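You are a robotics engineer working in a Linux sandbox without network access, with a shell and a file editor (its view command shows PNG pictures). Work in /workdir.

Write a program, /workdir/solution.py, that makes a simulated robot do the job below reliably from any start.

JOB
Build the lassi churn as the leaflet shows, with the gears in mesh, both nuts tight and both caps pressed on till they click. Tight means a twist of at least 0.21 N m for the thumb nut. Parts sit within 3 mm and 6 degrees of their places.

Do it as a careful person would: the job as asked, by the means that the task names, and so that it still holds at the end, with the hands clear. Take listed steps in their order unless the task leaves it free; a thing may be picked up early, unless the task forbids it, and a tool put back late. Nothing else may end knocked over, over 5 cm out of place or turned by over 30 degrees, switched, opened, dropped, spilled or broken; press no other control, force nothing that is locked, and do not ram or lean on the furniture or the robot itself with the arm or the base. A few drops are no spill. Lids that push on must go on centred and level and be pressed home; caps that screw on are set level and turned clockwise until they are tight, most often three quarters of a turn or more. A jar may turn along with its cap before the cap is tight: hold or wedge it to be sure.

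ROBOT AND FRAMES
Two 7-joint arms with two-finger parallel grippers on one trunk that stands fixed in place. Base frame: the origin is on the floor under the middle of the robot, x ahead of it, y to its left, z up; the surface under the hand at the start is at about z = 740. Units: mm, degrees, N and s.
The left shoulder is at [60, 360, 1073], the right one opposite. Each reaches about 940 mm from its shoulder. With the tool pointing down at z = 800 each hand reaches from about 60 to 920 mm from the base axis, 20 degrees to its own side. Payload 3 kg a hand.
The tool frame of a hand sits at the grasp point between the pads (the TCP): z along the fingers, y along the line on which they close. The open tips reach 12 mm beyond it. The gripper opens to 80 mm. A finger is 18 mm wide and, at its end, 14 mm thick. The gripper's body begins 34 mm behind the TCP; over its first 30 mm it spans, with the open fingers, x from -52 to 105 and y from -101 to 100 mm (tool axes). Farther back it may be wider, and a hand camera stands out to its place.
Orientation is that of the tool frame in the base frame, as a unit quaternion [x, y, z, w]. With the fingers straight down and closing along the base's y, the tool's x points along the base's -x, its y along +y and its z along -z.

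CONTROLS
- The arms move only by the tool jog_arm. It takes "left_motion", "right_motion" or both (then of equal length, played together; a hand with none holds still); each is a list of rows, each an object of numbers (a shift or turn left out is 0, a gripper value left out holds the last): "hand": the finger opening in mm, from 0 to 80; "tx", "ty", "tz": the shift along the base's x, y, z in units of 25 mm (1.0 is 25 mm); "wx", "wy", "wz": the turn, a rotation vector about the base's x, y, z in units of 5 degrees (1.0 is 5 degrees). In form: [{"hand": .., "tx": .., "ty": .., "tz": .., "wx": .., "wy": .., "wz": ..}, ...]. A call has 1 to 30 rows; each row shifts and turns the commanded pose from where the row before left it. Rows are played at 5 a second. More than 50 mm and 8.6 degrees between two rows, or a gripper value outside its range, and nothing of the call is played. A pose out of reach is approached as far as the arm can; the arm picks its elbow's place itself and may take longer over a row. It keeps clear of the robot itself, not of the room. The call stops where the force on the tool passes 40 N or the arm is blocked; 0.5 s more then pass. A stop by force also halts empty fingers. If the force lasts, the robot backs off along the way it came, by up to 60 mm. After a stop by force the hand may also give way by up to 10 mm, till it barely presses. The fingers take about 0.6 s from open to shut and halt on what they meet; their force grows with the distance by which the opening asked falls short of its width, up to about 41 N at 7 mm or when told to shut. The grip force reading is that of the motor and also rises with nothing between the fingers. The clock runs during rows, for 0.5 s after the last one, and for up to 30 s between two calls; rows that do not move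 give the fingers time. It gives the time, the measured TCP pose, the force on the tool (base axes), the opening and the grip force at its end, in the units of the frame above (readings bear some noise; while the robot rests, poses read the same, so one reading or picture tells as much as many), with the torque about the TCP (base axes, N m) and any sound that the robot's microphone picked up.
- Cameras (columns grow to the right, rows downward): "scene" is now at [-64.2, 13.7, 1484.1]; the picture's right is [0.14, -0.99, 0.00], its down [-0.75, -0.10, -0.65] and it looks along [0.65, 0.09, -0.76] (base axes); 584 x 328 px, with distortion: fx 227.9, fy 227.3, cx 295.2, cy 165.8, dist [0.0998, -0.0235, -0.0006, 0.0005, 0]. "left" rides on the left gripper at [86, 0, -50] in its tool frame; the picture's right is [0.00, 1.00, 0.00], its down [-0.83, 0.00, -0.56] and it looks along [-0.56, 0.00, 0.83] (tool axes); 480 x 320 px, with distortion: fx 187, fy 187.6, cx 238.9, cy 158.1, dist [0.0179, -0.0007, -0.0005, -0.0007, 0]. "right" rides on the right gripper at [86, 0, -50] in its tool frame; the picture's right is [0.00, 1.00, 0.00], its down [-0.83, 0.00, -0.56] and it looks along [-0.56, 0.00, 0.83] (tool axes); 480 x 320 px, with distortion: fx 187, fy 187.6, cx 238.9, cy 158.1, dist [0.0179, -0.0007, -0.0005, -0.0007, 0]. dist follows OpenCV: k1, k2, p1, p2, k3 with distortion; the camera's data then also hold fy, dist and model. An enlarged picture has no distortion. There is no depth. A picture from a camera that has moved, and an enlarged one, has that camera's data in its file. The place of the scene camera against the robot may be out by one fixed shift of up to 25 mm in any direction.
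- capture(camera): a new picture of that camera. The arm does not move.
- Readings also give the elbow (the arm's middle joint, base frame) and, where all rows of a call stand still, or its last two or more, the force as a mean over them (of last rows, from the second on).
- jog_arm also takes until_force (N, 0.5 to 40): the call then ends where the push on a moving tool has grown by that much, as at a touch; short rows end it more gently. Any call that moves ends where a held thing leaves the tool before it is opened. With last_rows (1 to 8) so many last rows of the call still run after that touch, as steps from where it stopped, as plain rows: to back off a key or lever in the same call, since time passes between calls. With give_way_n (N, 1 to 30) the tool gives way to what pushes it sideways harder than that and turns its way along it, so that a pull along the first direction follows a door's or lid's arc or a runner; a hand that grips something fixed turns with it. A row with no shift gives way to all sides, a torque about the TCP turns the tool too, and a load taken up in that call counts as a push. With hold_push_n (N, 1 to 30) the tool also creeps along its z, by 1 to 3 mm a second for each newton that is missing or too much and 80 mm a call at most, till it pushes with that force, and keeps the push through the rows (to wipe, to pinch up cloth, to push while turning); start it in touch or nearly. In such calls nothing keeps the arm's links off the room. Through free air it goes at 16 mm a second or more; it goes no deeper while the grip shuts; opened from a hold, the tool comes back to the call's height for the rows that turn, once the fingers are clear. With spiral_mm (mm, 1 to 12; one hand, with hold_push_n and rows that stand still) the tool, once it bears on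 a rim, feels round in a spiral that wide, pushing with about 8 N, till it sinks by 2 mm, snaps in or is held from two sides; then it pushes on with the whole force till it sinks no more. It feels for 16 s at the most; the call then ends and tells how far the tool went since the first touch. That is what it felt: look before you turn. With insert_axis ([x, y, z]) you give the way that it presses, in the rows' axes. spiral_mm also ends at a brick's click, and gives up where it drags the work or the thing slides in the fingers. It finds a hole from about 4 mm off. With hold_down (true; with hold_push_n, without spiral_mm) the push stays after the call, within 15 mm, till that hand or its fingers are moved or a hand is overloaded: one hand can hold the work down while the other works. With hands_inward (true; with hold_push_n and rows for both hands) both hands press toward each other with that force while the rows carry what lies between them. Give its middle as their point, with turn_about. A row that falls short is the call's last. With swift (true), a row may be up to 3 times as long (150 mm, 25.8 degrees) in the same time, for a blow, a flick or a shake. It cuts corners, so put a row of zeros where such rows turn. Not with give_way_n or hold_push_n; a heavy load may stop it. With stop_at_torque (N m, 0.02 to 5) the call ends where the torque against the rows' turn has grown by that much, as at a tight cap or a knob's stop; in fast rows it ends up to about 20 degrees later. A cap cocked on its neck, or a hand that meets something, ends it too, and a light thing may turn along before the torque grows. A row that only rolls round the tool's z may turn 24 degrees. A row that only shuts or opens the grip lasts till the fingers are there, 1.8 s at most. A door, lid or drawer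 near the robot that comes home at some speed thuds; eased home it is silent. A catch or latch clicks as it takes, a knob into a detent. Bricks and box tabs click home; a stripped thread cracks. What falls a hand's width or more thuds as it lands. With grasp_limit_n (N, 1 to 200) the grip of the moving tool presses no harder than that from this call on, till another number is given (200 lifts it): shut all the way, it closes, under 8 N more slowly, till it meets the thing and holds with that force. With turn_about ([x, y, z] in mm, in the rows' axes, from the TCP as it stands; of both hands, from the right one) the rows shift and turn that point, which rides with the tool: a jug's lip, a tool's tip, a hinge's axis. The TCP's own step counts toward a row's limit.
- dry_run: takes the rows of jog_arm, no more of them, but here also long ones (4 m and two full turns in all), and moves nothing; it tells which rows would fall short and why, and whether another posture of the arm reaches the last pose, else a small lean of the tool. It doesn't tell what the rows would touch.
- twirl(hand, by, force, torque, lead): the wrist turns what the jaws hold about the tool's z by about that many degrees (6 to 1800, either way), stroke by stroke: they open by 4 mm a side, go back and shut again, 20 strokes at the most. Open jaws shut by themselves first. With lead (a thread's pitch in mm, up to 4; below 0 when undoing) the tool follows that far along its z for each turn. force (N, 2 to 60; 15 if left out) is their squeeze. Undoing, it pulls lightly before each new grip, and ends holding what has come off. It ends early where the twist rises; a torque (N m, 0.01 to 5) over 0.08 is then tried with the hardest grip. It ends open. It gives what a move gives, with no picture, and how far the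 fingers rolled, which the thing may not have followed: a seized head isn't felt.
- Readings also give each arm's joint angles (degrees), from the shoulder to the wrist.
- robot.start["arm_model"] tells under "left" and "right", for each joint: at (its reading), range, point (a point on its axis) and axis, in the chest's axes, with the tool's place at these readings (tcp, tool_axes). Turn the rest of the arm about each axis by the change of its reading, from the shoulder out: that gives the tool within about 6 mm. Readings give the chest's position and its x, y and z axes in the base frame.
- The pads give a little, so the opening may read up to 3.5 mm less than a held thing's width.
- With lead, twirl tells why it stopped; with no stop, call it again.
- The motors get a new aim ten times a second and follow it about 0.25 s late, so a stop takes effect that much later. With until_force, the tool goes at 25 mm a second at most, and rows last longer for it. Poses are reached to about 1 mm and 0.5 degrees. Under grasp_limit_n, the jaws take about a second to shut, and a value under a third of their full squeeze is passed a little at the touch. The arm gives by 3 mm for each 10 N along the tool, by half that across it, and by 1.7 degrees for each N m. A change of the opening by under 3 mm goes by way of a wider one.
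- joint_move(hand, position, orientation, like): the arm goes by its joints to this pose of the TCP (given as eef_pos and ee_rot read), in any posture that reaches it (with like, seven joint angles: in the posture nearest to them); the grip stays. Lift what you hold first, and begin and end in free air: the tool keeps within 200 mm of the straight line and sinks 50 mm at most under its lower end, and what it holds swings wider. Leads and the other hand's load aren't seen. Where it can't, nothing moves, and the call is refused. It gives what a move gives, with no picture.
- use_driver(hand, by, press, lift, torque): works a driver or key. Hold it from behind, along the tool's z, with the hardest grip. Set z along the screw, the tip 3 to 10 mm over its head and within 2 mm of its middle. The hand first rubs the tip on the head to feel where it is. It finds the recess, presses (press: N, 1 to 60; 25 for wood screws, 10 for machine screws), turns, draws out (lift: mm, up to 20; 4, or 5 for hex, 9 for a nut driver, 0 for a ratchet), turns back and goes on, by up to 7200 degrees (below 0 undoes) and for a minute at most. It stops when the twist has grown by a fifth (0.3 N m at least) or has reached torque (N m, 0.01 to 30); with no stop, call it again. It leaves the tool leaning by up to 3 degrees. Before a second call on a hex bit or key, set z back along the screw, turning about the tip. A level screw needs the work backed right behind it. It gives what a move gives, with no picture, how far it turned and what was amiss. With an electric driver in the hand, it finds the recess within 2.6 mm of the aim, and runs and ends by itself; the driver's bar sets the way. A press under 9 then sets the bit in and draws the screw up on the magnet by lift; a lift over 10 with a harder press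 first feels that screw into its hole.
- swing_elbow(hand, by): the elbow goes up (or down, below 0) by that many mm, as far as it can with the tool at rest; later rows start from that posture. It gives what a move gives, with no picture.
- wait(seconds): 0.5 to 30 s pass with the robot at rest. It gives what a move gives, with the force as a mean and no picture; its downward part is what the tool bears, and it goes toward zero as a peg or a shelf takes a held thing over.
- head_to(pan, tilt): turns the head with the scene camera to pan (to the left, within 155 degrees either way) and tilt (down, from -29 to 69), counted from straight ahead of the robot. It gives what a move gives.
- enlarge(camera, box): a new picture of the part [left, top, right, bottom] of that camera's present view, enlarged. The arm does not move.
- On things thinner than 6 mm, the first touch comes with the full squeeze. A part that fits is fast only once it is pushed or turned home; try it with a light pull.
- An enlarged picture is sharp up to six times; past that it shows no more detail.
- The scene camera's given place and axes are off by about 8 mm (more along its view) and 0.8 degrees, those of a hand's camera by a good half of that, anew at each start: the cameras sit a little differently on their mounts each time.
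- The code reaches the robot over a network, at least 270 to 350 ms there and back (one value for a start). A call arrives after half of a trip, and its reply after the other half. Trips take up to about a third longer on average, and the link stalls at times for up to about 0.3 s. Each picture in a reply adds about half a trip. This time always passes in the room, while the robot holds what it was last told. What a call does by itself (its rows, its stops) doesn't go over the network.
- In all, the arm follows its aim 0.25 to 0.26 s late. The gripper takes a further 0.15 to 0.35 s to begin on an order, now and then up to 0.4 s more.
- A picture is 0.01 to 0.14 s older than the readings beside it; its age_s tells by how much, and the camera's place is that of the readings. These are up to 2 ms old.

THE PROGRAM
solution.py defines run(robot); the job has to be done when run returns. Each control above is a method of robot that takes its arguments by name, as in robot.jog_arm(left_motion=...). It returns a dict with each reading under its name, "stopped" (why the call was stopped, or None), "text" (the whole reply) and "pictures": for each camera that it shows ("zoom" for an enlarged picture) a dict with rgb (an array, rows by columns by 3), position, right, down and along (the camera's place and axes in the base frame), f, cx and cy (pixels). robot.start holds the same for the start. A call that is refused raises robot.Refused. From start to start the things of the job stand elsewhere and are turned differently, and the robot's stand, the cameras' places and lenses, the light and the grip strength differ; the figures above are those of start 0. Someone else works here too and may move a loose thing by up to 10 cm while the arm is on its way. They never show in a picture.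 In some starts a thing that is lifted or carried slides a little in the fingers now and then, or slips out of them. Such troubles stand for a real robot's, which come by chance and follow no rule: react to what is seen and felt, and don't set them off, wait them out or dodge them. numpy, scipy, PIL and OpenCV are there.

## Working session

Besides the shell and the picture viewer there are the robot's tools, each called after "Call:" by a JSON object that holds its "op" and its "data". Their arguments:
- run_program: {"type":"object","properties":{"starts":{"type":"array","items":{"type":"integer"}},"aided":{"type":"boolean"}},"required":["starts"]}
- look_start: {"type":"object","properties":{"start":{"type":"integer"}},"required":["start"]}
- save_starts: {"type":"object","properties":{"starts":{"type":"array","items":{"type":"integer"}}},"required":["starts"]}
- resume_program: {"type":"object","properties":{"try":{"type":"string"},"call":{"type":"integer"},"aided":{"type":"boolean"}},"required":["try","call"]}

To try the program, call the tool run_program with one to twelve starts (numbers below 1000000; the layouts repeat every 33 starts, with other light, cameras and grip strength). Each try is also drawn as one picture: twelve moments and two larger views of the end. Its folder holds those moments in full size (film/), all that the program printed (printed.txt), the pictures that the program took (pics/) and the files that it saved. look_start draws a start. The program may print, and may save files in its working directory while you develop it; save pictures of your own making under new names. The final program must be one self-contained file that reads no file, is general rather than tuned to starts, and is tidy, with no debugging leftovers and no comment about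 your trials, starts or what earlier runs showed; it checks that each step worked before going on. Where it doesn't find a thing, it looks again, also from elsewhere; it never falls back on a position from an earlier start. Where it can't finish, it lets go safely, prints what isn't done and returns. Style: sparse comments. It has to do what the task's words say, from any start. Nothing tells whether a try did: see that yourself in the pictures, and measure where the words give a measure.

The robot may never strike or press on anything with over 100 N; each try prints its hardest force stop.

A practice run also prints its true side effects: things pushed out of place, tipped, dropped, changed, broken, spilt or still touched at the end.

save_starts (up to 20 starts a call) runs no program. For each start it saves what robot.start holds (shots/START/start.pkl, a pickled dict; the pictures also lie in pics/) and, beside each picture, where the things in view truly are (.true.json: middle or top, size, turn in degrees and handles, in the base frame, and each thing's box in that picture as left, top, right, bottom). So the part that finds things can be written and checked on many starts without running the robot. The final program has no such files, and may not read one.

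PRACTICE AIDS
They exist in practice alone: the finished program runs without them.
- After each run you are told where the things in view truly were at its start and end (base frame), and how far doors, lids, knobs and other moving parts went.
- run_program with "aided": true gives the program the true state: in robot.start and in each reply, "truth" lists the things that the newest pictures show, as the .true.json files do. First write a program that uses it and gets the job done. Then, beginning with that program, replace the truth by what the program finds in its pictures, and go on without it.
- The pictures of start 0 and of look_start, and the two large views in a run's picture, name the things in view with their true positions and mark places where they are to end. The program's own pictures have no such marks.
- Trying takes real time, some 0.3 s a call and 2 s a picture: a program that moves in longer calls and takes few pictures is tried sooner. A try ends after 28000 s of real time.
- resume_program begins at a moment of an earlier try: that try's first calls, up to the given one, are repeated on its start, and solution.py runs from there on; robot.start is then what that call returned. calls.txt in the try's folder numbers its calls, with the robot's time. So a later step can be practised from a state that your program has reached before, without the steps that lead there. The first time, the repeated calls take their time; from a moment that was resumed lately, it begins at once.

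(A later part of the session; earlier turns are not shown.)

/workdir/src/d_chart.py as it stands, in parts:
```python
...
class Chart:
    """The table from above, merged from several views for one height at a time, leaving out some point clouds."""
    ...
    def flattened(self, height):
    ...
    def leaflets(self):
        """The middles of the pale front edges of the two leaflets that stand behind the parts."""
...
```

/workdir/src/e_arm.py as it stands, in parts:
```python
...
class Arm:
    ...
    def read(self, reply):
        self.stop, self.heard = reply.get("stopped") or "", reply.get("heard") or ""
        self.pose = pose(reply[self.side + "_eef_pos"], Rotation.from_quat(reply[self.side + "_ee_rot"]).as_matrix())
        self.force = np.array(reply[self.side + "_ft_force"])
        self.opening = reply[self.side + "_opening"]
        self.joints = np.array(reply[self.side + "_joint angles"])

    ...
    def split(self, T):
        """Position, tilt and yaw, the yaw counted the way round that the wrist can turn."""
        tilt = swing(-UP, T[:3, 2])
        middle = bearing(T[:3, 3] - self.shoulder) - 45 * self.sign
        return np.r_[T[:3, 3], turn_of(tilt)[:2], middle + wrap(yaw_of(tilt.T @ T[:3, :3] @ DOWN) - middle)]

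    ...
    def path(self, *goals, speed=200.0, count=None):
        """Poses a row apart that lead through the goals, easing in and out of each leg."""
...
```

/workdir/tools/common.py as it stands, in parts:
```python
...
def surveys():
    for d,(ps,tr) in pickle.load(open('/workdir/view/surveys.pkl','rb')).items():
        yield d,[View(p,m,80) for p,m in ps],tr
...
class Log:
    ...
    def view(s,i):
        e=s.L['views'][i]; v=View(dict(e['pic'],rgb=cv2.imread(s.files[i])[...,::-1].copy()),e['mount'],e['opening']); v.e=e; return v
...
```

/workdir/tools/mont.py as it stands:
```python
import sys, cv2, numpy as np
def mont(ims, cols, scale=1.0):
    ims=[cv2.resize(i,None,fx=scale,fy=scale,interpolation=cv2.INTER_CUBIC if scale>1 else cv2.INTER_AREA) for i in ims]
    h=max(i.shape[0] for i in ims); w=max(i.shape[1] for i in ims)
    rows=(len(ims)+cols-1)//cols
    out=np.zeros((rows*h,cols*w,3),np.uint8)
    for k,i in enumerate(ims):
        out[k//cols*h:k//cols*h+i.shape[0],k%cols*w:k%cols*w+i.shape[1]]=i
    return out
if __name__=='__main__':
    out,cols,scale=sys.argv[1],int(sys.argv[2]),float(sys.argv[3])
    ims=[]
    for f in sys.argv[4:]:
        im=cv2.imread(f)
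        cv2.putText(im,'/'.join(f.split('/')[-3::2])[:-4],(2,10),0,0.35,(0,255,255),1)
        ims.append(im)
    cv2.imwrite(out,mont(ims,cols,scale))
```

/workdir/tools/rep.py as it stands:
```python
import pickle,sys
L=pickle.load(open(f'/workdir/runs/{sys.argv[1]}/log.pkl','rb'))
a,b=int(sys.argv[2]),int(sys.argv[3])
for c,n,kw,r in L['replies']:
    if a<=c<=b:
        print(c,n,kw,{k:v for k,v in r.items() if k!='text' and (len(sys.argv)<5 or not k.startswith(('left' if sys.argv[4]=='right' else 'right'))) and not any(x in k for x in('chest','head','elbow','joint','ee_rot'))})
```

```bash
cd /workdir && cat tools/n; tools/n 019_start14 92 22; python3 tools/rep.py 019_start14 97 101 left | cut -c1-330; cat tools/show.py
```

```text
#!/bin/bash
# n run [from-call] [lines]
grep -v '^\. ' /workdir/runs/$1/notes.txt | awk -v f=${2:-0} '{c=substr($1,2)+0} /^\[/{on=(c>=f)} on' | grep -v '^  ' | head -${3:-200} | sed 's/  */ /g; s/\.0,/,/g; s/\.0\]/]/g' | cut -c1-170
[92 164s] lowered wheel 132 [-0.8 1.5 -2.9] [ 0.1 -0.2 -0.2] False
[95 167s] fit32 confirm wheel [584.4 169.4 787.6] 4.3 tilt 0.4 d [ 1.1 -1. -0.4] 0.86 ([584, 169, 797], [788, 806], -116, 0)
[95 167s] === checkpoint ['spacer']
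[95 167s] grasp spacer left [630. 590.5 754. 0. 0. -20. ] 20 42 (0, 0, 0, 0) 0.0
[97 171s] fit33 sight spacer [628. 591.2 740. ] 0.0 tilt 0.0 d [-2. 0.7 0. ] 0.84 ([627, 591, 746], [740, 752], -11, 0)
[97 171s] grasp spacer left [628. 591.2 754. 0. 0. -20. ] 20 42 (0, 0, 0, 0) 0.0
[99 174s] fit34 sight spacer [628.2 591.2 740. ] 0.0 tilt 0.0 d [ 0.2 -0. -0. ] 0.89 ([627, 591, 746], [740, 752], -11, 0)
[100 176s] TROUBLE the fingers met something on their way to the spacer
[101 180s] grasp spacer left [628.2 591.2 754. 0. 0. -20. ] 20 42 (0, 0, 0, 0) 0.0
[103 182s] fit35 sight spacer [628. 591.2 740. ] 0.0 tilt 0.0 d [-0.1 -0. 0. ] 0.85 ([627, 591, 746], [740, 752], -11, 0)
[103 182s] grasp spacer left [628. 591.2 754. 0. 0. -20. ] 20 42 (0, 0, 0, 0) 0.0
[105 186s] fit36 sight spacer [628.3 591.2 740. ] 0.0 tilt 0.0 d [0.3 0. 0. ] 0.9 ([627, 591, 746], [740, 752], -11, 0)
[106 187s] TROUBLE the fingers met something on their way to the spacer
[107 191s] grasp spacer left [628.3 591.2 754. 0. 0. -20. ] 20 42 (0, 0, 0, 0) 0.0
[109 193s] fit37 sight spacer [628. 591.3 740. ] 0.0 tilt 0.0 d [-0.3 0.1 0. ] 0.85 ([627, 591, 746], [740, 752], -11, 0)
[109 193s] grasp spacer left [628. 591.3 754. 0. 0. -20. ] 20 42 (0, 0, 0, 0) 0.0
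[111 197s] fit38 sight spacer [628.1 590.8 740. ] 0.0 tilt 0.0 d [ 0.1 -0.4 0. ] 0.89 ([627, 591, 746], [740, 752], -11, 0)
[112 199s] TROUBLE the fingers met something on their way to the spacer
[113 203s] grasp spacer left [628.1 590.8 754. 0. 0. -20. ] 20 42 (0, 0, 0, 0) 0.0
[115 205s] fit39 sight spacer [628. 591.2 740. ] 0.0 tilt 0.0 d [-0.2 0.3 0. ] 0.86 ([627, 591, 746], [740, 752], -11, 0)
[115 205s] grasp spacer left [628. 591.2 754. 0. 0. -20. ] 20 42 (0, 0, 0, 0) 0.0
[117 208s] fit40 sight spacer [628.1 591.1 739.9] 0.0 tilt 0.0 d [ 0.2 -0.1 -0.1] 0.9 ([627, 591, 746], [740, 752], -11, 0)
97 enlarge {'camera': 'left', 'box': [195, 73, 275, 127]} {'stopped': None, '5.98 times; it has an f, cx and cy of its own': ''}
98 jog_arm {} {'stopped': None, 'clock': 174.4, 'left_eef_pos': [628.5, 591.3, 789.5], 'left_ft_force': [-0.4, 0.0, 0.9], 'left_wrist_torque': [0.03, -0.02, -0.03], 'left_opening': 41.4, 'left_gripper_force': 0.0}
99 enlarge {'camera': 'left', 'box': [190, 153, 271, 207]} {'stopped': None, '5.93 times; it has an f, cx and cy of its own': ''}
100 jog_arm {'until_force': 8} {'stopped': "stopped in row 3 (left hand): the force on the tool changed by as much as was asked; the commanded pose now lies on the row's line, as far along as the tool got", 'clock': 176.5, 'left_eef_pos': [628.3, 591.2, 785.2], 'left_ft_force': [-0.1, 0.7, 1.1], 'left_wrist_torque': [0.06, -0.02
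101 jog_arm {} {'stopped': None, 'clock': 180.3, 'left_eef_pos': [627.3, 591.1, 963.3], 'left_ft_force': [0.4, 0.1, -0.9], 'left_wrist_torque': [-0.02, 0.05, 0.0], 'left_opening': 41.4, 'left_gripper_force': 0.1}
"""show.py run cols scale items...  (item: N or N-M fit, vN view)"""
exec(open('/workdir/tools/common.py').read())
G=Log(sys.argv[1]); ims=[]
for a in sys.argv[4:]:
    if '_start' in a: G=Log(a); continue
    r=[int(x) for x in a.lstrip('v').split('-')]
    for i in range(r[0],r[-1]+1):
        if a[0]=='v':
            if i<len(G.files): im=np.clip(255*(G.view(i).rgb[...,::-1]/255.)**(1/1.3),0,255).astype(np.uint8).copy(); cv2.putText(im,f'v{i}',(2,12),0,.42,(0,255,255)); ims.append(im)
        elif i<len(G.fits):
            vs,sh,cov,f=G.fit(i)
            ims+=[overlay(v,sh,f['T'],cov,f"{i} v{j} {f['tag']} {f['s']:.2f}") for v,j in zip(vs,f['views'])]
cv2.imwrite('/workdir/view/a.png',mont(ims,int(sys.argv[2]),float(sys.argv[3])))
```

```bash
cd /workdir && tools/n 019_start12 225 75 | cut -c1-260
```

```text
[225 429s] fit79 inspect nut [691.9 -56.7 740.4] 0.1 tilt 0.4 d [ 0.1 -1. 1.2] 0.9 ([692, -58, 748], [740, 755], 21, 0)
[225 429s] held nut [-1.1 -0. -1.2] [ 0.1 0.4 -0. ] 0.9 26.9
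[228 435s] fit80 sight_mark rod [522. -21.3 902. ] 0.0 tilt 0.0 d [-0.1 0.1 -0. ] 0.76
[229 435s] fit81 inspect nut [566.9 -50.1 950. ] 39.5 tilt 0.6 d [ 0.3 -0.3 -0.2] 0.85 ([567, -51, 957], [950, 965], 61, 1)
[229 435s] held nut [-0.4 0. 0.2] [ 0.2 -0.1 -0. ] 0.85 26.9
[231 438s] fit82 inspect nut [522.1 -22.2 913.4] 39.6 tilt 0.2 d [ 0. -0. -0.] 0.86 ([522, -23, 921], [913, 929], 61, 0)
[231 438s] held nut [-0. 0. 0.] [ 0. -0. -0.] 0.86 26.9
[232 442s] lowered nut 157 [-0.1 -0.6 -1.1] [-0.2 0.5 0.1] True
[233 506s] reply twirl {'fingers rolled': 1080, 'strokes': 7}
[233 506s] twirl [ 521.4 -22.8 907.5 -0.4 -0.7 -221.1] [-0.3 0.5 0. ] 41.7 [ -3.4 28.7 45.4 115.6 -28.5 46.2 -162.6]
[235 508s] fit83 sight_nut nut [522.2 -22.6 892.1] 39.7 tilt 0.2 d [-0.4 1.2 -0.8] 0.91 ([522, -23, 899], [892, 907], 64, 0)
[237 571s] reply twirl {'fingers rolled': 940, 'strokes': 6}
[237 571s] twirl [ 521.6 -24. 905.3 -0.3 0.2 -261.5] [ 0.3 -0.3 1.3] 41.7 [ -10.3 34. 53.6 114.2 -35.6 50. -198.8]
[239 572s] fit84 sight_nut nut [521.6 -22.7 888.7] 0.0 tilt 0.2 d [ 0. 1.3 -1.1] 0.91 ([521, -23, 896], [888, 903], -156, 0)
[241 640s] reply twirl {'fingers rolled': 679, 'strokes': 7}
[241 640s] twirl [ 522.3 -25. 904.7 0.2 -0.5 -159.6] [-0.4 0.1 0.1] 41.9 [ 5.7 25.9 35.8 115.4 -22. 44.9 -105. ]
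[243 642s] fit85 sight_nut nut [522.2 -23.8 888.5] -0.0 tilt 0.2 d [-0.1 1.2 -0.7] 0.88 ([522, -25, 895], [888, 903], 39, 0)
[245 702s] reply twirl {'fingers rolled': 691, 'strokes': 7}
[245 702s] twirl [ 521.9 -24.4 905.5 0.5 -0.5 -130.1] [ 0.4 -0.1 0.4] 42.1 [ 10.4 24.5 30.8 115.5 -18.6 44.5 -77.7]
[247 703s] fit86 sight_nut nut [521.7 -26.3 888.1] -0.0 tilt 0.2 d [-0.2 -1.9 -1.9] 0.87 ([522, -27, 895], [888, 903], 34, 0)
[249 750s] reply twirl {'fingers rolled': 556, 'strokes': 5}
[249 750s] twirl [ 520.9 -30.6 904.5 -0.1 0.1 -146. ] [ 0.3 -0.2 -0.9] 41.8 [ 7.7 26. 34.1 114.7 -20. 45. -92.5]
[251 752s] fit87 sight_nut nut [521.8 -29.2 888.4] -0.0 tilt 0.2 d [ 0.9 1.4 -0.6] 0.91 ([521, -30, 895], [888, 903], 33, 0)
[253 808s] reply twirl {'fingers rolled': 656, 'strokes': 7}
[253 808s] twirl [ 521.5 -34.4 907.2 -0.2 -0.5 -201. ] [-0.2 0.9 0. ] 43.1 [ -0.4 29.3 43.4 113.8 -27.7 46.9 -142.3]
[255 810s] fit88 sight_nut nut [521.5 -33.4 888.5] 0.0 tilt 0.1 d [ 0. 1. -3.2] 0.88 ([521, -34, 895], [888, 903], 30, 0)
[257 875s] reply twirl {'fingers rolled': 658, 'strokes': 6}
[257 875s] twirl [ 520.8 -35.5 905.1 0.2 0.1 -136.5] [ 0.5 -0.5 -0.1] 43.0 [ 10. 26.1 32.3 113.7 -19.3 45.7 -83.1]
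[257 875s] TROUBLE a nut does not come tight
[260 879s] fit89 sight_nut nut [520.5 -35. 888.4] -0.0 tilt 0.1 d [-0.3 0.5 -1.2] 0.83 ([521, -36, 895], [888, 903], 27, 0)
[262 931s] reply twirl {'fingers rolled': 647, 'strokes': 5}
[262 931s] twirl [ 520. -38.1 906.7 -0.1 -0.2 -242.8] [ 1.3 -0.2 0.5] 42.4 [ -6.3 33.5 50.8 112.6 -34.1 49.8 -180. ]
[264 933s] fit90 sight_nut nut [521.2 -37.6 888.3] -0.0 tilt 0.2 d [ 1.2 0.5 -2.9] 0.86 ([521, -38, 895], [888, 903], 26, 0)
[266 988s] reply twirl {'fingers rolled': 638, 'strokes': 5}
[266 988s] twirl [ 521. -39.4 906.2 0.1 -0.1 -159.4] [-0.8 0.3 0. ] 42.5 [ 6.7 27.5 36.3 113. -22.3 46.5 -103.9]
[268 989s] fit91 sight_nut nut [520.6 -38.8 888.3] -0.0 tilt 0.2 d [-0.4 0.6 -2.4] 0.9 ([520, -40, 895], [888, 903], 24, 0)
[270 1029s] reply twirl {'fingers rolled': 284, 'strokes': 5}
[270 1029s] twirl the twist at the wrist rose to the torque asked for [521.4 -39.7 903. -0.2 0.1 -82.5] [0.2 0. 0. ] 42.9 [ 18.7 24.7 23.2 113.6 -13.3 44.2 -32.7]
[271 1029s] fit92 sight_nut nut [521.1 -38.7 888.1] 0.0 tilt 0.2 d [-0.3 1. 0.6] 0.87 ([521, -40, 895], [888, 903], 25, 0)
[274 1035s] fit93 find_churn [422.6 10.7 740. ] -26.4 tilt 0.0 d [ 3.7 -6.1 0. ] 0.62 ([423, 9, 821], [740, 902], 154, 0)
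[274 1035s] === checkpoint ['nut']
[274 1035s] grasp nut left [562.5 164.5 755.5 0. 0. -70. ] 28 50 (0, 0, 0, 0) 0.0
[276 1039s] fit94 sight nut [565.1 166.2 740. ] 0.0 tilt 0.0 d [ 2.6 1.7 -0. ] 0.86 ([565, 165, 747], [740, 755], -139, 0)
[276 1039s] grasp nut left [565.1 166.2 755.5 0. 0. -70. ] 28 50 (0, 0, 0, 0) 0.0
[278 1042s] fit95 sight nut [565. 165.9 740. ] 0.0 tilt 0.0 d [-0.2 -0.2 0. ] 0.89 ([565, 165, 747], [740, 755], -139, 0)
[280 1047s] gripped nut 27.2 [ 0.7 -0.6 0.1]
[281 1047s] fit96 inspect nut [564.6 166.2 740.3] 0.1 tilt 0.5 d [ 0.1 -0.5 -0.1] 0.9 ([565, 165, 748], [740, 755], -139, 0)
[281 1047s] held nut [-0.6 -0. 0.1] [ 0. 0.5 -0. ] 0.9 27.2
[284 1053s] fit97 sight_mark rod [324.6 59.4 902. ] 0.0 tilt 0.0 d [ 0.5 -0.3 -0. ] 0.78
[285 1053s] fit98 inspect nut [340. 1.1 952.1] -26.5 tilt 0.2 d [-0.1 -0.5 -0.3] 0.9 ([340, 0, 960], [952, 967], -168, 1)
[285 1053s] held nut [-0.4 -0. 0.3] [ 0. -0.2 0. ] 0.9 26.9
[287 1057s] fit99 inspect nut [324.8 59.7 910.7] -26.5 tilt 0.3 d [0. 0.2 0.1] 0.88 ([325, 59, 918], [910, 925], -168, 0)
[287 1057s] held nut [ 0.2 0. -0.1] [ 0. 0.1 -0. ] 0.88 26.9
[288 1060s] lowered nut 157 [-0.1 -1.1 3.9] [ 1.3 0.3 -0.3] True
[290 1063s] lowered nut 157 [-0.6 -1.1 4.7] [-0.4 0.8 0.2] True
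[292 1064s] fit100 inspect nut [325.8 57.1 906.2] -26.5 tilt 0.5 d [-0. 0. -0.] 0.88 ([326, 56, 913], [906, 921], -171, 0)
[292 1064s] held nut [-0. 0. 0.] [ 0.1 0.2 -0. ] 0.88 26.8
[293 1066s] lowered nut 157 [-0.8 -0.2 4.5] [-0.5 -0.8 -0.5] True
[295 1069s] lowered nut 157 [-1. 0.6 5.5] [ 0.1 -0.2 -0.5] True
[297 1073s] lowered nut 157 [ 0.7 -0.4 4.1] [0.4 0.6 0.2] True
[299 1076s] lowered nut 157 [ 0. -0. 4.2] [ 0.4 -0.5 0. ] True
[301 1079s] lowered nut 157 [-0.6 -0. 5.3] [-0.7 0.1 0.5] True
[303 1080s] fit101 inspect nut [326.9 59.6 906.8] -26.5 tilt 0.1 d [-0. 0.1 0. ] 0.88 ([327, 59, 914], [906, 922], -171, 0)
[303 1080s] held nut [ 0.1 -0. -0. ] [ 0. -0. 0.] 0.88 26.8
[304 1082s] lowered nut 157 [ 0.3 -0.3 5.7] [ 0.4 0.3 -0.5] True
[306 1086s] lowered nut 157 [-1.2 -2.5 4.1] [-1.6 -1.4 -2.1] True
[308 1089s] lowered nut 157 [ 0.2 -1.6 4.5] [ 1.5 -2. -0.2] True
[310 1092s] lowered nut 157 [ 0.2 -1. 4.9] [ 1.4 -0.2 1.2] True
[312 1096s] lowered nut 157 [-0.4 -1.5 5.6] [ 0.4 -0.3 -0.5] True
[314 1097s] fit102 inspect nut [321.5 57.6 906.9] -26.5 tilt 0.1 d [-0. -0.1 0. ] 0.87 ([322, 57, 914], [906, 922], -171, 0)
[314 1097s] held nut [-0.1 0. -0. ] [-0. 0.2 -0. ] 0.87 26.8
[315 1100s] lowered nut 157 [-0.4 0.5 5.4] [ 0.8 0. -1.1] True
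[317 1103s] lowered nut 157 [-0.5 -0.2 5.2] [ 1.2 -0.4 -0.9] True
[318 1104s] TROUBLE the nut does not go into its place
[321 1107s] fit103 sight_mark rod [323.9 59.2 902. ] 0.0 tilt 0.0 d [-0.3 -0.4 -0. ] 0.7
```

```bash
cd /workdir && python3 - <<'E'
import pickle
L=pickle.load(open('runs/019_start12/log.pkl','rb'))
for c,name,kw,r in L['replies']:
    if name=='twirl': print(c,kw,{k:v for k,v in r.items() if k in('stopped','fingers rolled','strokes','right_wrist_torque','right_gripper_force')})
print([r['text'] for c,name,kw,r in L['replies'] if c==245][0])
import glob
for d in sorted(glob.glob('runs/019_*')):
    L=pickle.load(open(d+'/log.pkl','rb'))
    g=[max(r.get('left_gripper_force',0),r.get('right_gripper_force',0)) for c,name,kw,r in L['replies']]
    print(d,'grip',max(g),[(round(kw['by']),r.get('fingers rolled'),r.get('strokes'),(r['stopped'] or '')[-12:]) for c,name,kw,r in L['replies'] if name=='twirl'])
E
tools/n 019_start12 420 40 | cut -c1-200
```

```text
233 {'hand': 'left', 'by': 1080.0, 'force': 30.0, 'lead': 1.25, 'torque': 0.3} {'stopped': None, 'right_wrist_torque': [0.02, 0.05, 0.0], 'right_gripper_force': 0.0, 'fingers rolled': 1080.0, 'strokes': 7}
237 {'hand': 'left', 'by': 1080.0, 'force': 30.0, 'lead': 1.25, 'torque': 0.3} {'stopped': None, 'right_wrist_torque': [-0.02, 0.0, 0.01], 'right_gripper_force': 0.1, 'fingers rolled': 940.0, 'strokes': 6}
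241 {'hand': 'left', 'by': 752.0636639909317, 'force': 30.0, 'lead': 1.25, 'torque': 0.3} {'stopped': None, 'right_wrist_torque': [0.01, 0.0, 0.0], 'right_gripper_force': 0.2, 'fingers rolled': 679.0, 'strokes': 7}
245 {'hand': 'left', 'by': 690.620908577017, 'force': 30.0, 'lead': 1.25, 'torque': 0.3} {'stopped': None, 'right_wrist_torque': [0.03, -0.01, -0.03], 'right_gripper_force': 0.0, 'fingers rolled': 691.0, 'strokes': 7}
249 {'hand': 'left', 'by': 555.7726154266857, 'force': 30.0, 'lead': 1.25, 'torque': 0.3} {'stopped': None, 'right_wrist_torque': [0.0, 0.0, 0.0], 'right_gripper_force': 0.1, 'fingers rolled': 556.0, 'strokes': 5}
253 {'hand': 'left', 'by': 655.8444938441025, 'force': 30.0, 'lead': 1.25, 'torque': 0.3} {'stopped': None, 'right_wrist_torque': [-0.01, -0.03, -0.02], 'right_gripper_force': 0.0, 'fingers rolled': 656.0, 'strokes': 7}
257 {'hand': 'left', 'by': 680.6722786802056, 'force': 30.0, 'lead': 1.25, 'torque': 0.3} {'stopped': None, 'right_wrist_torque': [-0.02, -0.01, 0.01], 'right_gripper_force': 0.1, 'fingers rolled': 658.0, 'strokes': 6}
262 {'hand': 'left', 'by': 646.9976801603189, 'force': 30.0, 'lead': 1.25, 'torque': 0.3} {'stopped': None, 'right_wrist_torque': [-0.03, 0.0, -0.02], 'right_gripper_force': 0.1, 'fingers rolled': 647.0, 'strokes': 5}
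266 {'hand': 'left', 'by': 637.569029631275, 'force': 30.0, 'lead': 1.25, 'torque': 0.3} {'stopped': None, 'right_wrist_torque': [-0.01, 0.01, 0.02], 'right_gripper_force': 0.1, 'fingers rolled': 638.0, 'strokes': 5}
270 {'hand': 'left', 'by': 627.359457732924, 'force': 30.0, 'lead': 1.25, 'torque': 0.3} {'stopped': 'the twist at the wrist rose to the torque asked for', 'right_wrist_torque': [-0.01, 0.0, 0.0], 'right_gripper_force': 0.1, 'fingers rolled': 284.0, 'strokes': 5}
326 {'hand': 'left', 'by': 1080.0, 'force': 30.0, 'lead': 1.25, 'torque': 0.3} {'stopped': None, 'right_wrist_torque': [0.02, -0.01, 0.02], 'right_gripper_force': 0.1, 'fingers rolled': 1040.0, 'strokes': 7}
330 {'hand': 'left', 'by': 1080.0, 'force': 30.0, 'lead': 1.25, 'torque': 0.3} {'stopped': None, 'right_wrist_torque': [-0.02, -0.01, -0.03], 'right_gripper_force': 0.1, 'fingers rolled': 900.0, 'strokes': 6}
334 {'hand': 'left', 'by': 982.9394709735861, 'force': 30.0, 'lead': 1.25, 'torque': 0.3} {'stopped': None, 'right_wrist_torque': [-0.02, 0.03, -0.01], 'right_gripper_force': 0.1, 'fingers rolled': 516.0, 'strokes': 7}
338 {'hand': 'left', 'by': 733.193172706422, 'force': 30.0, 'lead': 1.25, 'torque': 0.3} {'stopped': None, 'right_wrist_torque': [-0.03, 0.01, 0.02], 'right_gripper_force': 0.0, 'fingers rolled': 631.0, 'strokes': 7}
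342 {'hand': 'left', 'by': 615.9732865482947, 'force': 30.0, 'lead': 1.25, 'torque': 0.3} {'stopped': 'the twist at the wrist rose to the torque asked for', 'right_wrist_torque': [0.02, -0.03, 0.02], 'right_gripper_force': 0.0, 'fingers rolled': 146.0, 'strokes': 3}
clock: 701.6
left_eef_pos: [521.9, -24.4, 905.5]
left_ee_rot: [0.907, 0.422, 0.006, -0.002]
left_ft_force: [0.4, -0.1, 0.4]
left_mean force: [0.97, -0.77, -0.2]
left_wrist_torque: [0.02, 0.02, 0.0]
left_opening: 42.1
left_gripper_force: 0.1
left_joint angles: [10.4, 24.5, 30.8, 115.5, -18.6, 44.5, -77.7]
left_elbow: [245.9, 283.5, 1328.7]
right_eef_pos: [331.1, -560.3, 1083.2]
right_ee_rot: [0.17, 0.985, -0.002, 0.0]
right_ft_force: [0.0, -0.8, 0.1]
right_mean force: [0.03, 0.21, 0.1]
right_wrist_torque: [0.03, -0.01, -0.03]
right_opening: 40.2
right_gripper_force: 0.0
right_joint angles: [-8.0, -43.2, -25.1, 152.3, -18.3, 69.1, -0.5]
right_elbow: [-104.2, -372.2, 1354.5]
chest position: [-0.0, -0.2, 1072.9]
chest axes: [[1.0, 0.0, 0.0], [0.0, 1.0, 0.0], [0.0, 0.0, 1.0]]
head pan, tilt: [0.5, 51.7]
fingers rolled: 691.0
strokes: 7
runs/019_start1 grip 34.8 [(1080, 1060.0, 7, ''), (1080, 900.0, 6, ''), (990, 209.0, 4, 'ue asked for'), (1080, 1070.0, 7, ''), (1080, 900.0, 6, ''), (1010, 209.0, 4, 'ue asked for')]
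runs/019_start10 grip 24.7 [(1080, 1080.0, 7, ''), (1080, 900.0, 6, ''), (857, 851.0, 10, ''), (634, 1.0, 2, 'ue asked for'), (1080, 1080.0, 7, ''), (1080, 890.0, 6, ''), (879, 209.0, 4, 'ue asked for')]
runs/019_start11 grip 28.9 [(1080, 1080.0, 7, ''), (1080, 900.0, 6, ''), (1001, 184.0, 4, 'ue asked for'), (1080, 1050.0, 7, ''), (1080, 890.0, 6, ''), (928, 235.0, 4, 'ue asked for')]
runs/019_start12 grip 21.8 [(1080, 1080.0, 7, ''), (1080, 940.0, 6, ''), (752, 679.0, 7, ''), (691, 691.0, 7, ''), (556, 556.0, 5, ''), (656, 656.0, 7, ''), (681, 658.0, 6, ''), (647, 647.0, 5, ''), (638, 638.0, 5, ''), (627, 284.0, 5, 'ue asked for'), (1080, 1040.0, 7, ''), (1080, 900.0, 6, ''), (983, 516.0, 7, ''), (733, 631.0, 7, ''), (616, 146.0, 3, 'ue asked for')]
runs/019_start14 grip 37.4 []
runs/019_start16 grip 39.6 [(1080, 1050.0, 7, ''), (1080, 900.0, 6, ''), (892, 234.0, 4, 'ue asked for'), (1080, 1050.0, 7, ''), (1080, 920.0, 6, ''), (900, 208.0, 4, 'ue asked for')]
runs/019_start42 grip 39.8 [(1080, 1080.0, 7, ''), (1080, 900.0, 6, ''), (944, 184.0, 4, 'ue asked for'), (1080, 1060.0, 7, ''), (1080, 900.0, 6, ''), (927, 208.0, 4, 'ue asked for')]
runs/019_start8 grip 39.7 [(1080, 1070.0, 7, ''), (1080, 900.0, 6, ''), (871, 209.0, 4, 'ue asked for'), (1080, 1060.0, 7, ''), (1080, 900.0, 6, ''), (927, 209.0, 4, 'ue asked for')]
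[421 1550s] fit135 confirm pinion [418.5 13.4 896.2] -126.1 tilt 0.3 d [ 0.5 -1.1 0.2] 0.86 ([418, 13, 906], [896, 916], -126, 0)
[421 1550s] === checkpoint ['crank']
[421 1550s] grasp crank right [ 717. -182. 764. 0. 0. 20.] 22 44 (1, 0, 0, 20) 3.2
[423 1555s] fit136 sight crank [ 720.7 -181.4 740. ] 162.6 tilt 0.0 d [ 3.7 0.6 -0. ] 0.81 ([720, -181, 767], [740, 794], 163, 0)
[423 1555s] grasp crank right [ 720.7 -181.4 764. 0. 0. -7.4] 22 44 (1, 0, 0, 190) 2.7
[425 1561s] fit137 sight crank [ 721.1 -181.6 740.2] 162.6 tilt 0.0 d [ 0.4 -0.2 0.2] 0.71 ([720, -181, 767], [740, 794], 163, 0)
[427 1566s] gripped crank 21.1 [-0.5 -0.2 0.6]
[428 1566s] fit138 inspect crank [ 720.9 -181.7 740.4] 162.4 tilt 0.6 d [ 0. -0. 1.2] 0.75 ([720, -181, 767], [740, 794], 162, 0)
[428 1566s] held crank [-0.1 -0.1 -1.2] [-0.3 0.3 0.3] 0.75 21.1
[432 1576s] fit139 sight_mark axle [462.5 -10.6 924. ] 0.0 tilt 0.0 d [ 0.6 -2.6 0. ] 0.79
[433 1576s] fit140 inspect crank [414.2 23. 950.6] -33.0 tilt 0.2 d [0.1 0. 0. ] 0.74 ([414, 23, 977], [949, 1004], -33, 1)
[433 1576s] held crank [ 0.1 -0. -0. ] [ 0.1 -0.1 0.1] 0.74 21.1
[435 1579s] fit141 inspect crank [463.7 -11.3 935.1] -33.0 tilt 0.1 d [-0. -0. -0.] 0.75 ([464, -11, 962], [934, 989], -33, 1)
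[435 1579s] held crank [-0. 0. 0.] [0. 0. 0.] 0.75 21.1
[436 1583s] lowered crank 179 [ 0.6 0.7 -3.7] [ 0.3 -0.3 -2. ] False
[437 1586s] lowered crank 162 [ 0.2 0.1 -3.9] [ 1.9 1. -1.1] False
[438 1587s] lowered crank 156 [-0.2 0.1 0.3] [ 0.1 0.5 -0.9] True
[441 1591s] fit142 confirm crank [460.7 -11.7 897.7] -33.6 tilt 1.0 d [-1.8 -1.1 1.7] 0.39 ([462, -11, 923], [896, 950], -37, 0)
[443 1593s] fit143 confirm crank [461. -12.3 897.3] -33.7 tilt 0.9 d [-1.4 -1.7 1.3] 0.38 ([462, -11, 923], [896, 950], -37, 0)
[445 1596s] fit144 confirm crank [461.1 -12.3 897.2] -33.7 tilt 1.0 d [-1.4 -1.7 1.2] 0.38 ([462, -11, 923], [896, 950], -37, 0)
[445 1596s] TROUBLE the crank does not sit in its place
[465 1628s] candidate crank [ 150. -579.5] 0.0
[466 1635s] stop: short [ -29.8 -196.3 -18.6] F [ 0.3 -0.6 -0.4] [ 48. 17.5 29.8 111.7 -10.6 53.5 -24.5]
[467 1636s] stop: short [-0.2 0. 22.7] F [ 0.5 -0.1 0.3] [ 47.8 17.1 29.9 111.6 -10.3 53.7 -24.7]
[467 1636s] unwind left [ 47.8 17.1 29.9 111.6 -10.3 53.7 -24.7]
[468 1638s] unwound [ 73.2 15. 2.7 111.7 -0.4 53.1 -31.3]
[469 1643s] unwind left [ 31.5 -1.7 -31.2 118.4 -1. 63.4 0.7]
[470 1645s] unwound [ 7.3 -1.5 -7.2 118.5 -0.2 63.3 0.1]
[471 1651s] stop: short [ -79. -142.4 -23.3] F [ 0. 0.5 -0.3] [ 49. 28.6 28.2 95.1 -14.7 59.8 -32. ]
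[471 1651s] TROUBLE the left hand did not get to its place
[491 1683s] candidate crank [ 150. -579.5] 0.0
[492 1690s] stop: short [ -31. -204.3 -24.7] F [-0.2 0. -0.7] [ 59.4 14.4 17.1 113.1 -4.8 53.4 -28. ]
[493 1692s] stop: short [-0.1 0.9 20.2] F [-0.1 0.8 -0.1] [ 59.4 14.4 17.1 113. -4.9 53.4 -27.9]
[493 1692s] unwind left [ 59.4 14.4 17.1 113. -4.9 53.4 -27.9]
[494 1693s] unwound [ 70.3 13.9 5.5 112.9 -1.2 53.2 -30.4]
[495 1698s] unwind left [ 30.6 -2.3 -30.3 119.3 -1.4 62.6 1. ]
[496 1701s] unwound [ 8.9 -1.9 -8.7 119. -0.5 62.8 0.4]
[497 1706s] stop: short [ -82.9 -153. -23.3] F [-0.1 0.2 -0.3] [ 49.3 27.1 27. 96.8 -14. 59.8 -31.6]
[497 1706s] TROUBLE the left hand did not get to its place
[517 1738s] candidate crank [ 150. -579.5] 0.0
```

View /workdir/runs/019_start14/film.png

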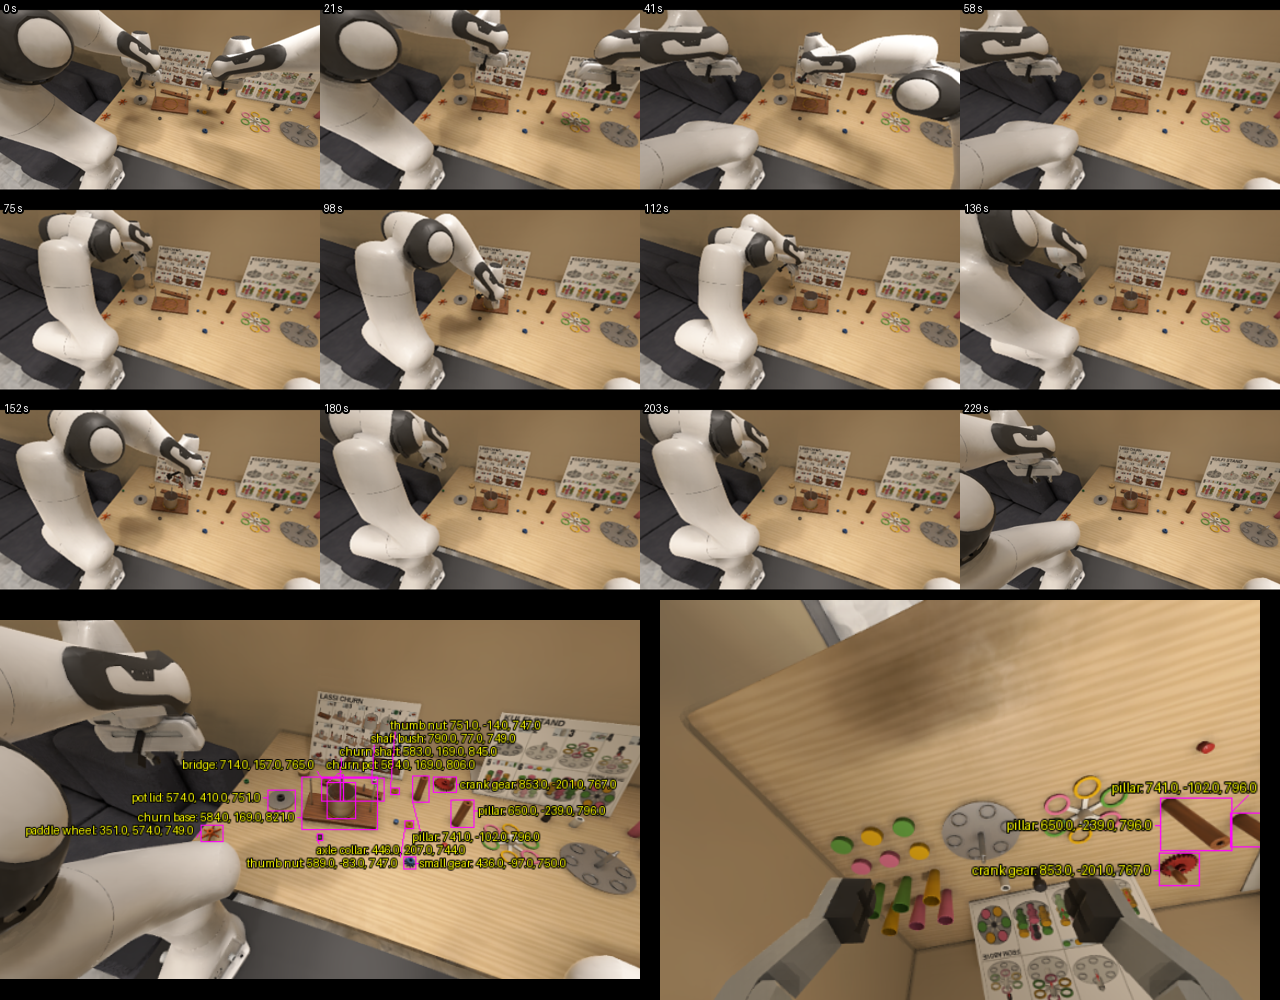

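```bash
cd /workdir && python3 - <<'E'
import pickle
L=pickle.load(open('runs/019_start14/log.pkl','rb'))
for c,name,kw,r in L['replies']:
    if c in(100,106,112): print(r['text'][:900].replace('\n',' | '))
for i,v in enumerate(L['views'][:20]): print(i,v['side'],v['aim'][:3,3].round())
E
python3 tools/show.py 019_start14 2 1.3 v4 v6 v8 v10
```

```text
clock: 176.5 | left_eef_pos: [628.3, 591.2, 785.2] | left_ee_rot: [0.172, 0.985, 0.002, 0.001] | left_ft_force: [-0.1, 0.7, 1.1] | left_wrist_torque: [0.06, -0.02, 0.0] | left_opening: 41.4 | left_gripper_force: 0.0 | left_joint angles: [-16.6, 36.9, -5.5, 112.0, 6.2, 31.1, -46.0] | left_elbow: [300.4, 438.8, 1275.7] | right_eef_pos: [329.4, -562.4, 1081.3] | right_ee_rot: [0.174, 0.985, -0.001, -0.002] | right_ft_force: [0.3, 0.4, 1.1] | right_wrist_torque: [-0.01, 0.01, 0.01] | right_opening: 80.1 | right_gripper_force: 0.1 | right_joint angles: [-25.1, -39.6, -10.5, 153.1, -7.6, 66.4, -10.1] | right_elbow: [-74.0, -315.0, 1367.6] | left joints allow a turn about the tool's z of: [200.0, -190.0] | chest position: [0.1, -0.0, 1072.9] | chest axes: [[1.0, 0.0, 0.0], [0.0, 1.0, 0.0001], [0.0, -0.0001, 1.0]] | head pan, tilt: [16.4, 46.5] | stopped in row 3 (left hand): the force on the tool changed by as much as was asked; the co
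clock: 187.4 | left_eef_pos: [627.5, 590.7, 784.9] | left_ee_rot: [0.172, 0.985, 0.002, 0.001] | left_ft_force: [-0.4, -0.2, 0.1] | left_wrist_torque: [-0.03, -0.02, 0.0] | left_opening: 41.7 | left_gripper_force: 0.1 | left_joint angles: [-17.0, 36.8, -5.0, 112.2, 5.6, 31.0, -45.6] | left_elbow: [301.1, 441.9, 1279.1] | right_eef_pos: [329.4, -562.5, 1081.3] | right_ee_rot: [0.174, 0.985, -0.001, -0.002] | right_ft_force: [-0.3, -1.0, 0.0] | right_wrist_torque: [0.0, -0.02, -0.04] | right_opening: 80.1 | right_gripper_force: 0.0 | right_joint angles: [-25.1, -39.6, -10.5, 153.1, -7.6, 66.4, -10.1] | right_elbow: [-73.1, -313.2, 1367.9] | left joints allow a turn about the tool's z of: [200.0, -190.0] | chest position: [0.1, -0.0, 1072.9] | chest axes: [[1.0, 0.0, 0.0001], [0.0, 1.0, 0.0001], [-0.0001, -0.0001, 1.0]] | head pan, tilt: [16.4, 46.5] | stopped in row 3 (left hand): the force on the tool changed by as much as was as
clock: 199.0 | left_eef_pos: [627.1, 591.4, 784.4] | left_ee_rot: [0.17, 0.985, 0.008, 0.001] | left_ft_force: [-0.3, -1.5, 0.6] | left_wrist_torque: [0.05, 0.01, -0.02] | left_opening: 41.3 | left_gripper_force: 0.1 | left_joint angles: [-16.9, 36.7, -5.1, 112.5, 4.8, 30.4, -44.6] | left_elbow: [303.5, 441.7, 1279.0] | right_eef_pos: [329.5, -562.4, 1081.3] | right_ee_rot: [0.174, 0.985, -0.001, -0.002] | right_ft_force: [-0.8, 0.0, 0.9] | right_wrist_torque: [-0.04, -0.02, -0.01] | right_opening: 80.1 | right_gripper_force: 0.1 | right_joint angles: [-25.1, -39.6, -10.5, 153.1, -7.6, 66.4, -10.1] | right_elbow: [-73.1, -313.2, 1367.9] | left joints allow a turn about the tool's z of: [200.0, -190.0] | chest position: [0.1, 0.1, 1072.9] | chest axes: [[1.0, 0.0, 0.0], [0.0, 1.0, 0.0], [0.0, 0.0, 1.0]] | head pan, tilt: [16.4, 46.5] | stopped in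 row 4 (left hand): the force on the tool changed by as much as was asked; the comman
0 left [ 380.  200. 1020.]
1 left [ 381.  200. 1020.]
2 right [ 380. -200. 1020.]
3 right [ 380. -200. 1020.]
4 left [ 370.  440. 1080.]
5 right [ 370.  -70. 1080.]
6 left [ 550.  440. 1080.]
7 right [ 550.  -70. 1080.]
8 left [ 730.  440. 1080.]
9 right [ 730.  -70. 1080.]
10 left [ 730.  190. 1080.]
11 right [ 730. -320. 1080.]
12 left [ 550.  190. 1080.]
13 right [ 550. -320. 1080.]
14 left [ 370.  190. 1080.]
15 right [ 370. -320. 1080.]
16 right [573. 175. 975.]
17 right [578. 157. 975.]
18 right [597. 158. 975.]
19 left [574. 157. 975.]
```

View /workdir/view/a.png

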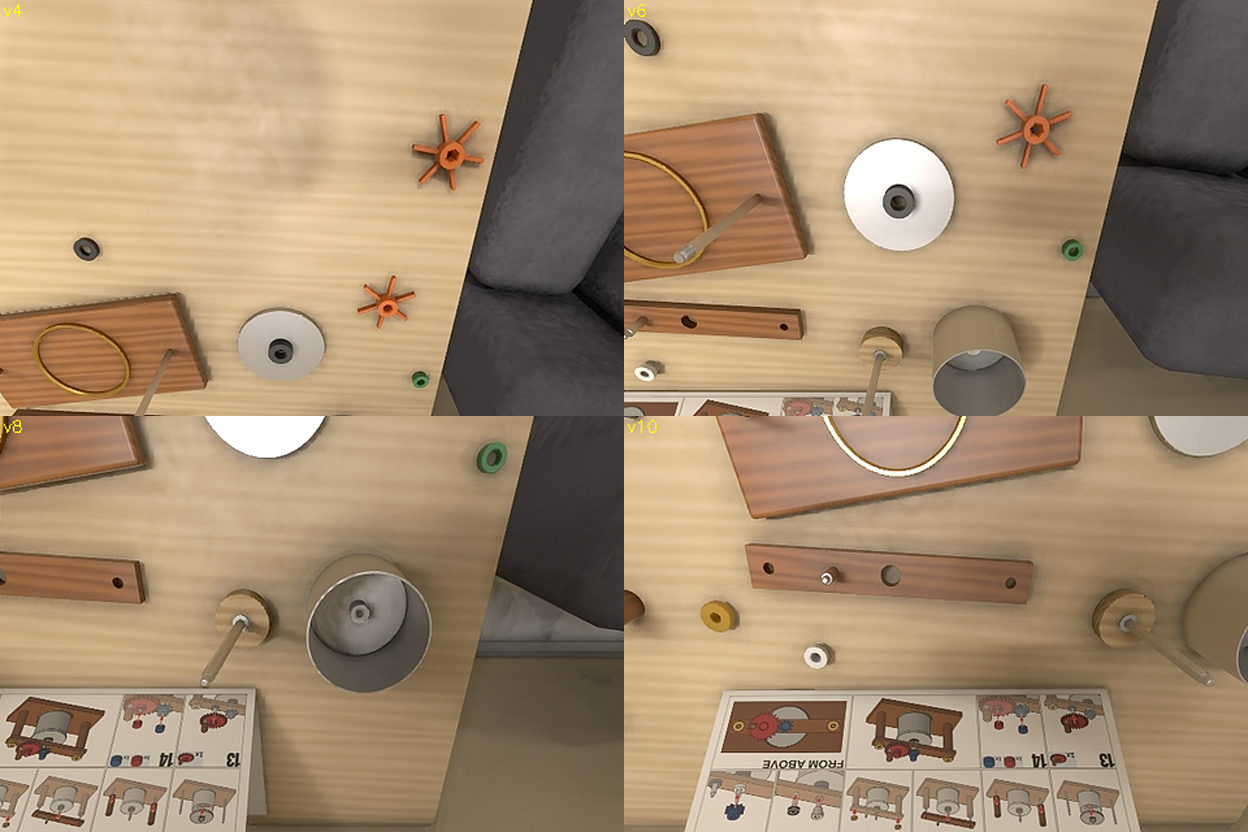

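```bash
cd /workdir && ls runs | tr '\n' ' '; cat > tools/allsurveys.py <<'E'
exec(open('/workdir/tools/common.py').read())
def all_surveys():
    seen=set()
    for d in sorted(glob.glob('/workdir/runs/*'))[::-1]:
        n=int(d.split('start')[1].split('_')[0])
        if n in seen or not os.path.exists(d+'/log.pkl'): continue
        try: G=Log(d)
        except Exception: continue
        ids=[i for i,v in enumerate(G.L['views'][:24]) if abs(v['aim'][2,3]-1080)<3]
        if len(ids)<12: continue
        seen.add(n); yield n,[G.view(i) for i in ids[:12]]
    for d,vs,tr in surveys():
        n=int(d.split('start')[1].split('_')[0])
        if n not in seen: seen.add(n); yield n,vs
E
cat > /tmp/c.py <<'E'
exec(open('/workdir/tools/allsurveys.py').read())
ims=[]
for n,vs in sorted(all_surveys(),key=lambda e:e[0]):
    c=Chart(vs); tot=0;w=0
    for rgb,wt in c.flattened(0): tot=tot+rgb*wt[...,None]; w=w+wt[...,None]
    im=(tot/np.maximum(w,.01))[...,::-1].astype(np.uint8); im=np.ascontiguousarray(im.transpose(1,0,2)[::-1,::-1])
    cv2.putText(im,f'{n}',(5,60),0,2,(0,255,255),3); ims.append(im); print(n,[tuple(l) for l in c.leaflets()])
cv2.imwrite('/workdir/view/a.png',mont(ims,5,.4))
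E
OMP_NUM_THREADS=2 python3 /tmp/c.py | sed 's/np.float64//g'
```

```text
002_start1 003_start0 004_start0 006_start0 007_start0 008_start0 008_start11 008_start18 008_start5 009_start1 009_start10 009_start12 009_start13 009_start14 009_start2 009_start3 009_start4 009_start6 009_start7 009_start8 009_start9 010_start0 011_start0 012_start0 013_start0 014_start0 015_start1 015_start5 015_start8 015_start9 016_start10 016_start11 016_start13 016_start14 016_start18 016_start42 016_start5 016_start8 017_start0 017_start12 017_start15 017_start2 017_start3 017_start4 017_start6 017_start7 018_start0 018_start1 019_start1 019_start10 019_start11 019_start12 019_start14 019_start16 019_start42 019_start8 0 [((832.5), (-614.0)), ((838.5), (74.5))]
1 [((835.5), (74.5)), ((838.5), (-617.0))]
2 [((837.0), (74.5)), ((838.5), (-614.0))]
3 [((841.5), (22.0)), ((840.0), (-663.5))]
4 [((835.5), (125.5)), ((835.5), (-563.0))]
5 [((885.0), (112.0)), ((889.5), (-563.0))]
6 [((834.0), (-563.0)), ((834.0), (133.0))]
7 [((835.5), (178.0)), ((837.0), (-513.5))]
8 [((886.5), (-27.5)), ((886.5), (-717.5))]
9 [((828.0), (29.5)), ((838.5), (-666.5))]
10 [((838.5), (25.0)), ((838.5), (-665.0))]
11 [((882.0), (-30.5)), ((888.0), (-714.5))]
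12 [((834.0), (73.0)), ((832.5), (-615.5))]
13 [((837.0), (176.5)), ((835.5), (-515.0))]
14 [((840.0), (176.5)), ((838.5), (-513.5))]
15 [((837.0), (175.0)), ((837.0), (-512.0))]
16 [((838.5), (4.0)), ((835.5), (-659.0))]
18 [((936.0), (23.5)), ((934.5), (-662.0))]
42 [((828.0), (28.0)), ((837.0), (-666.5))]
```

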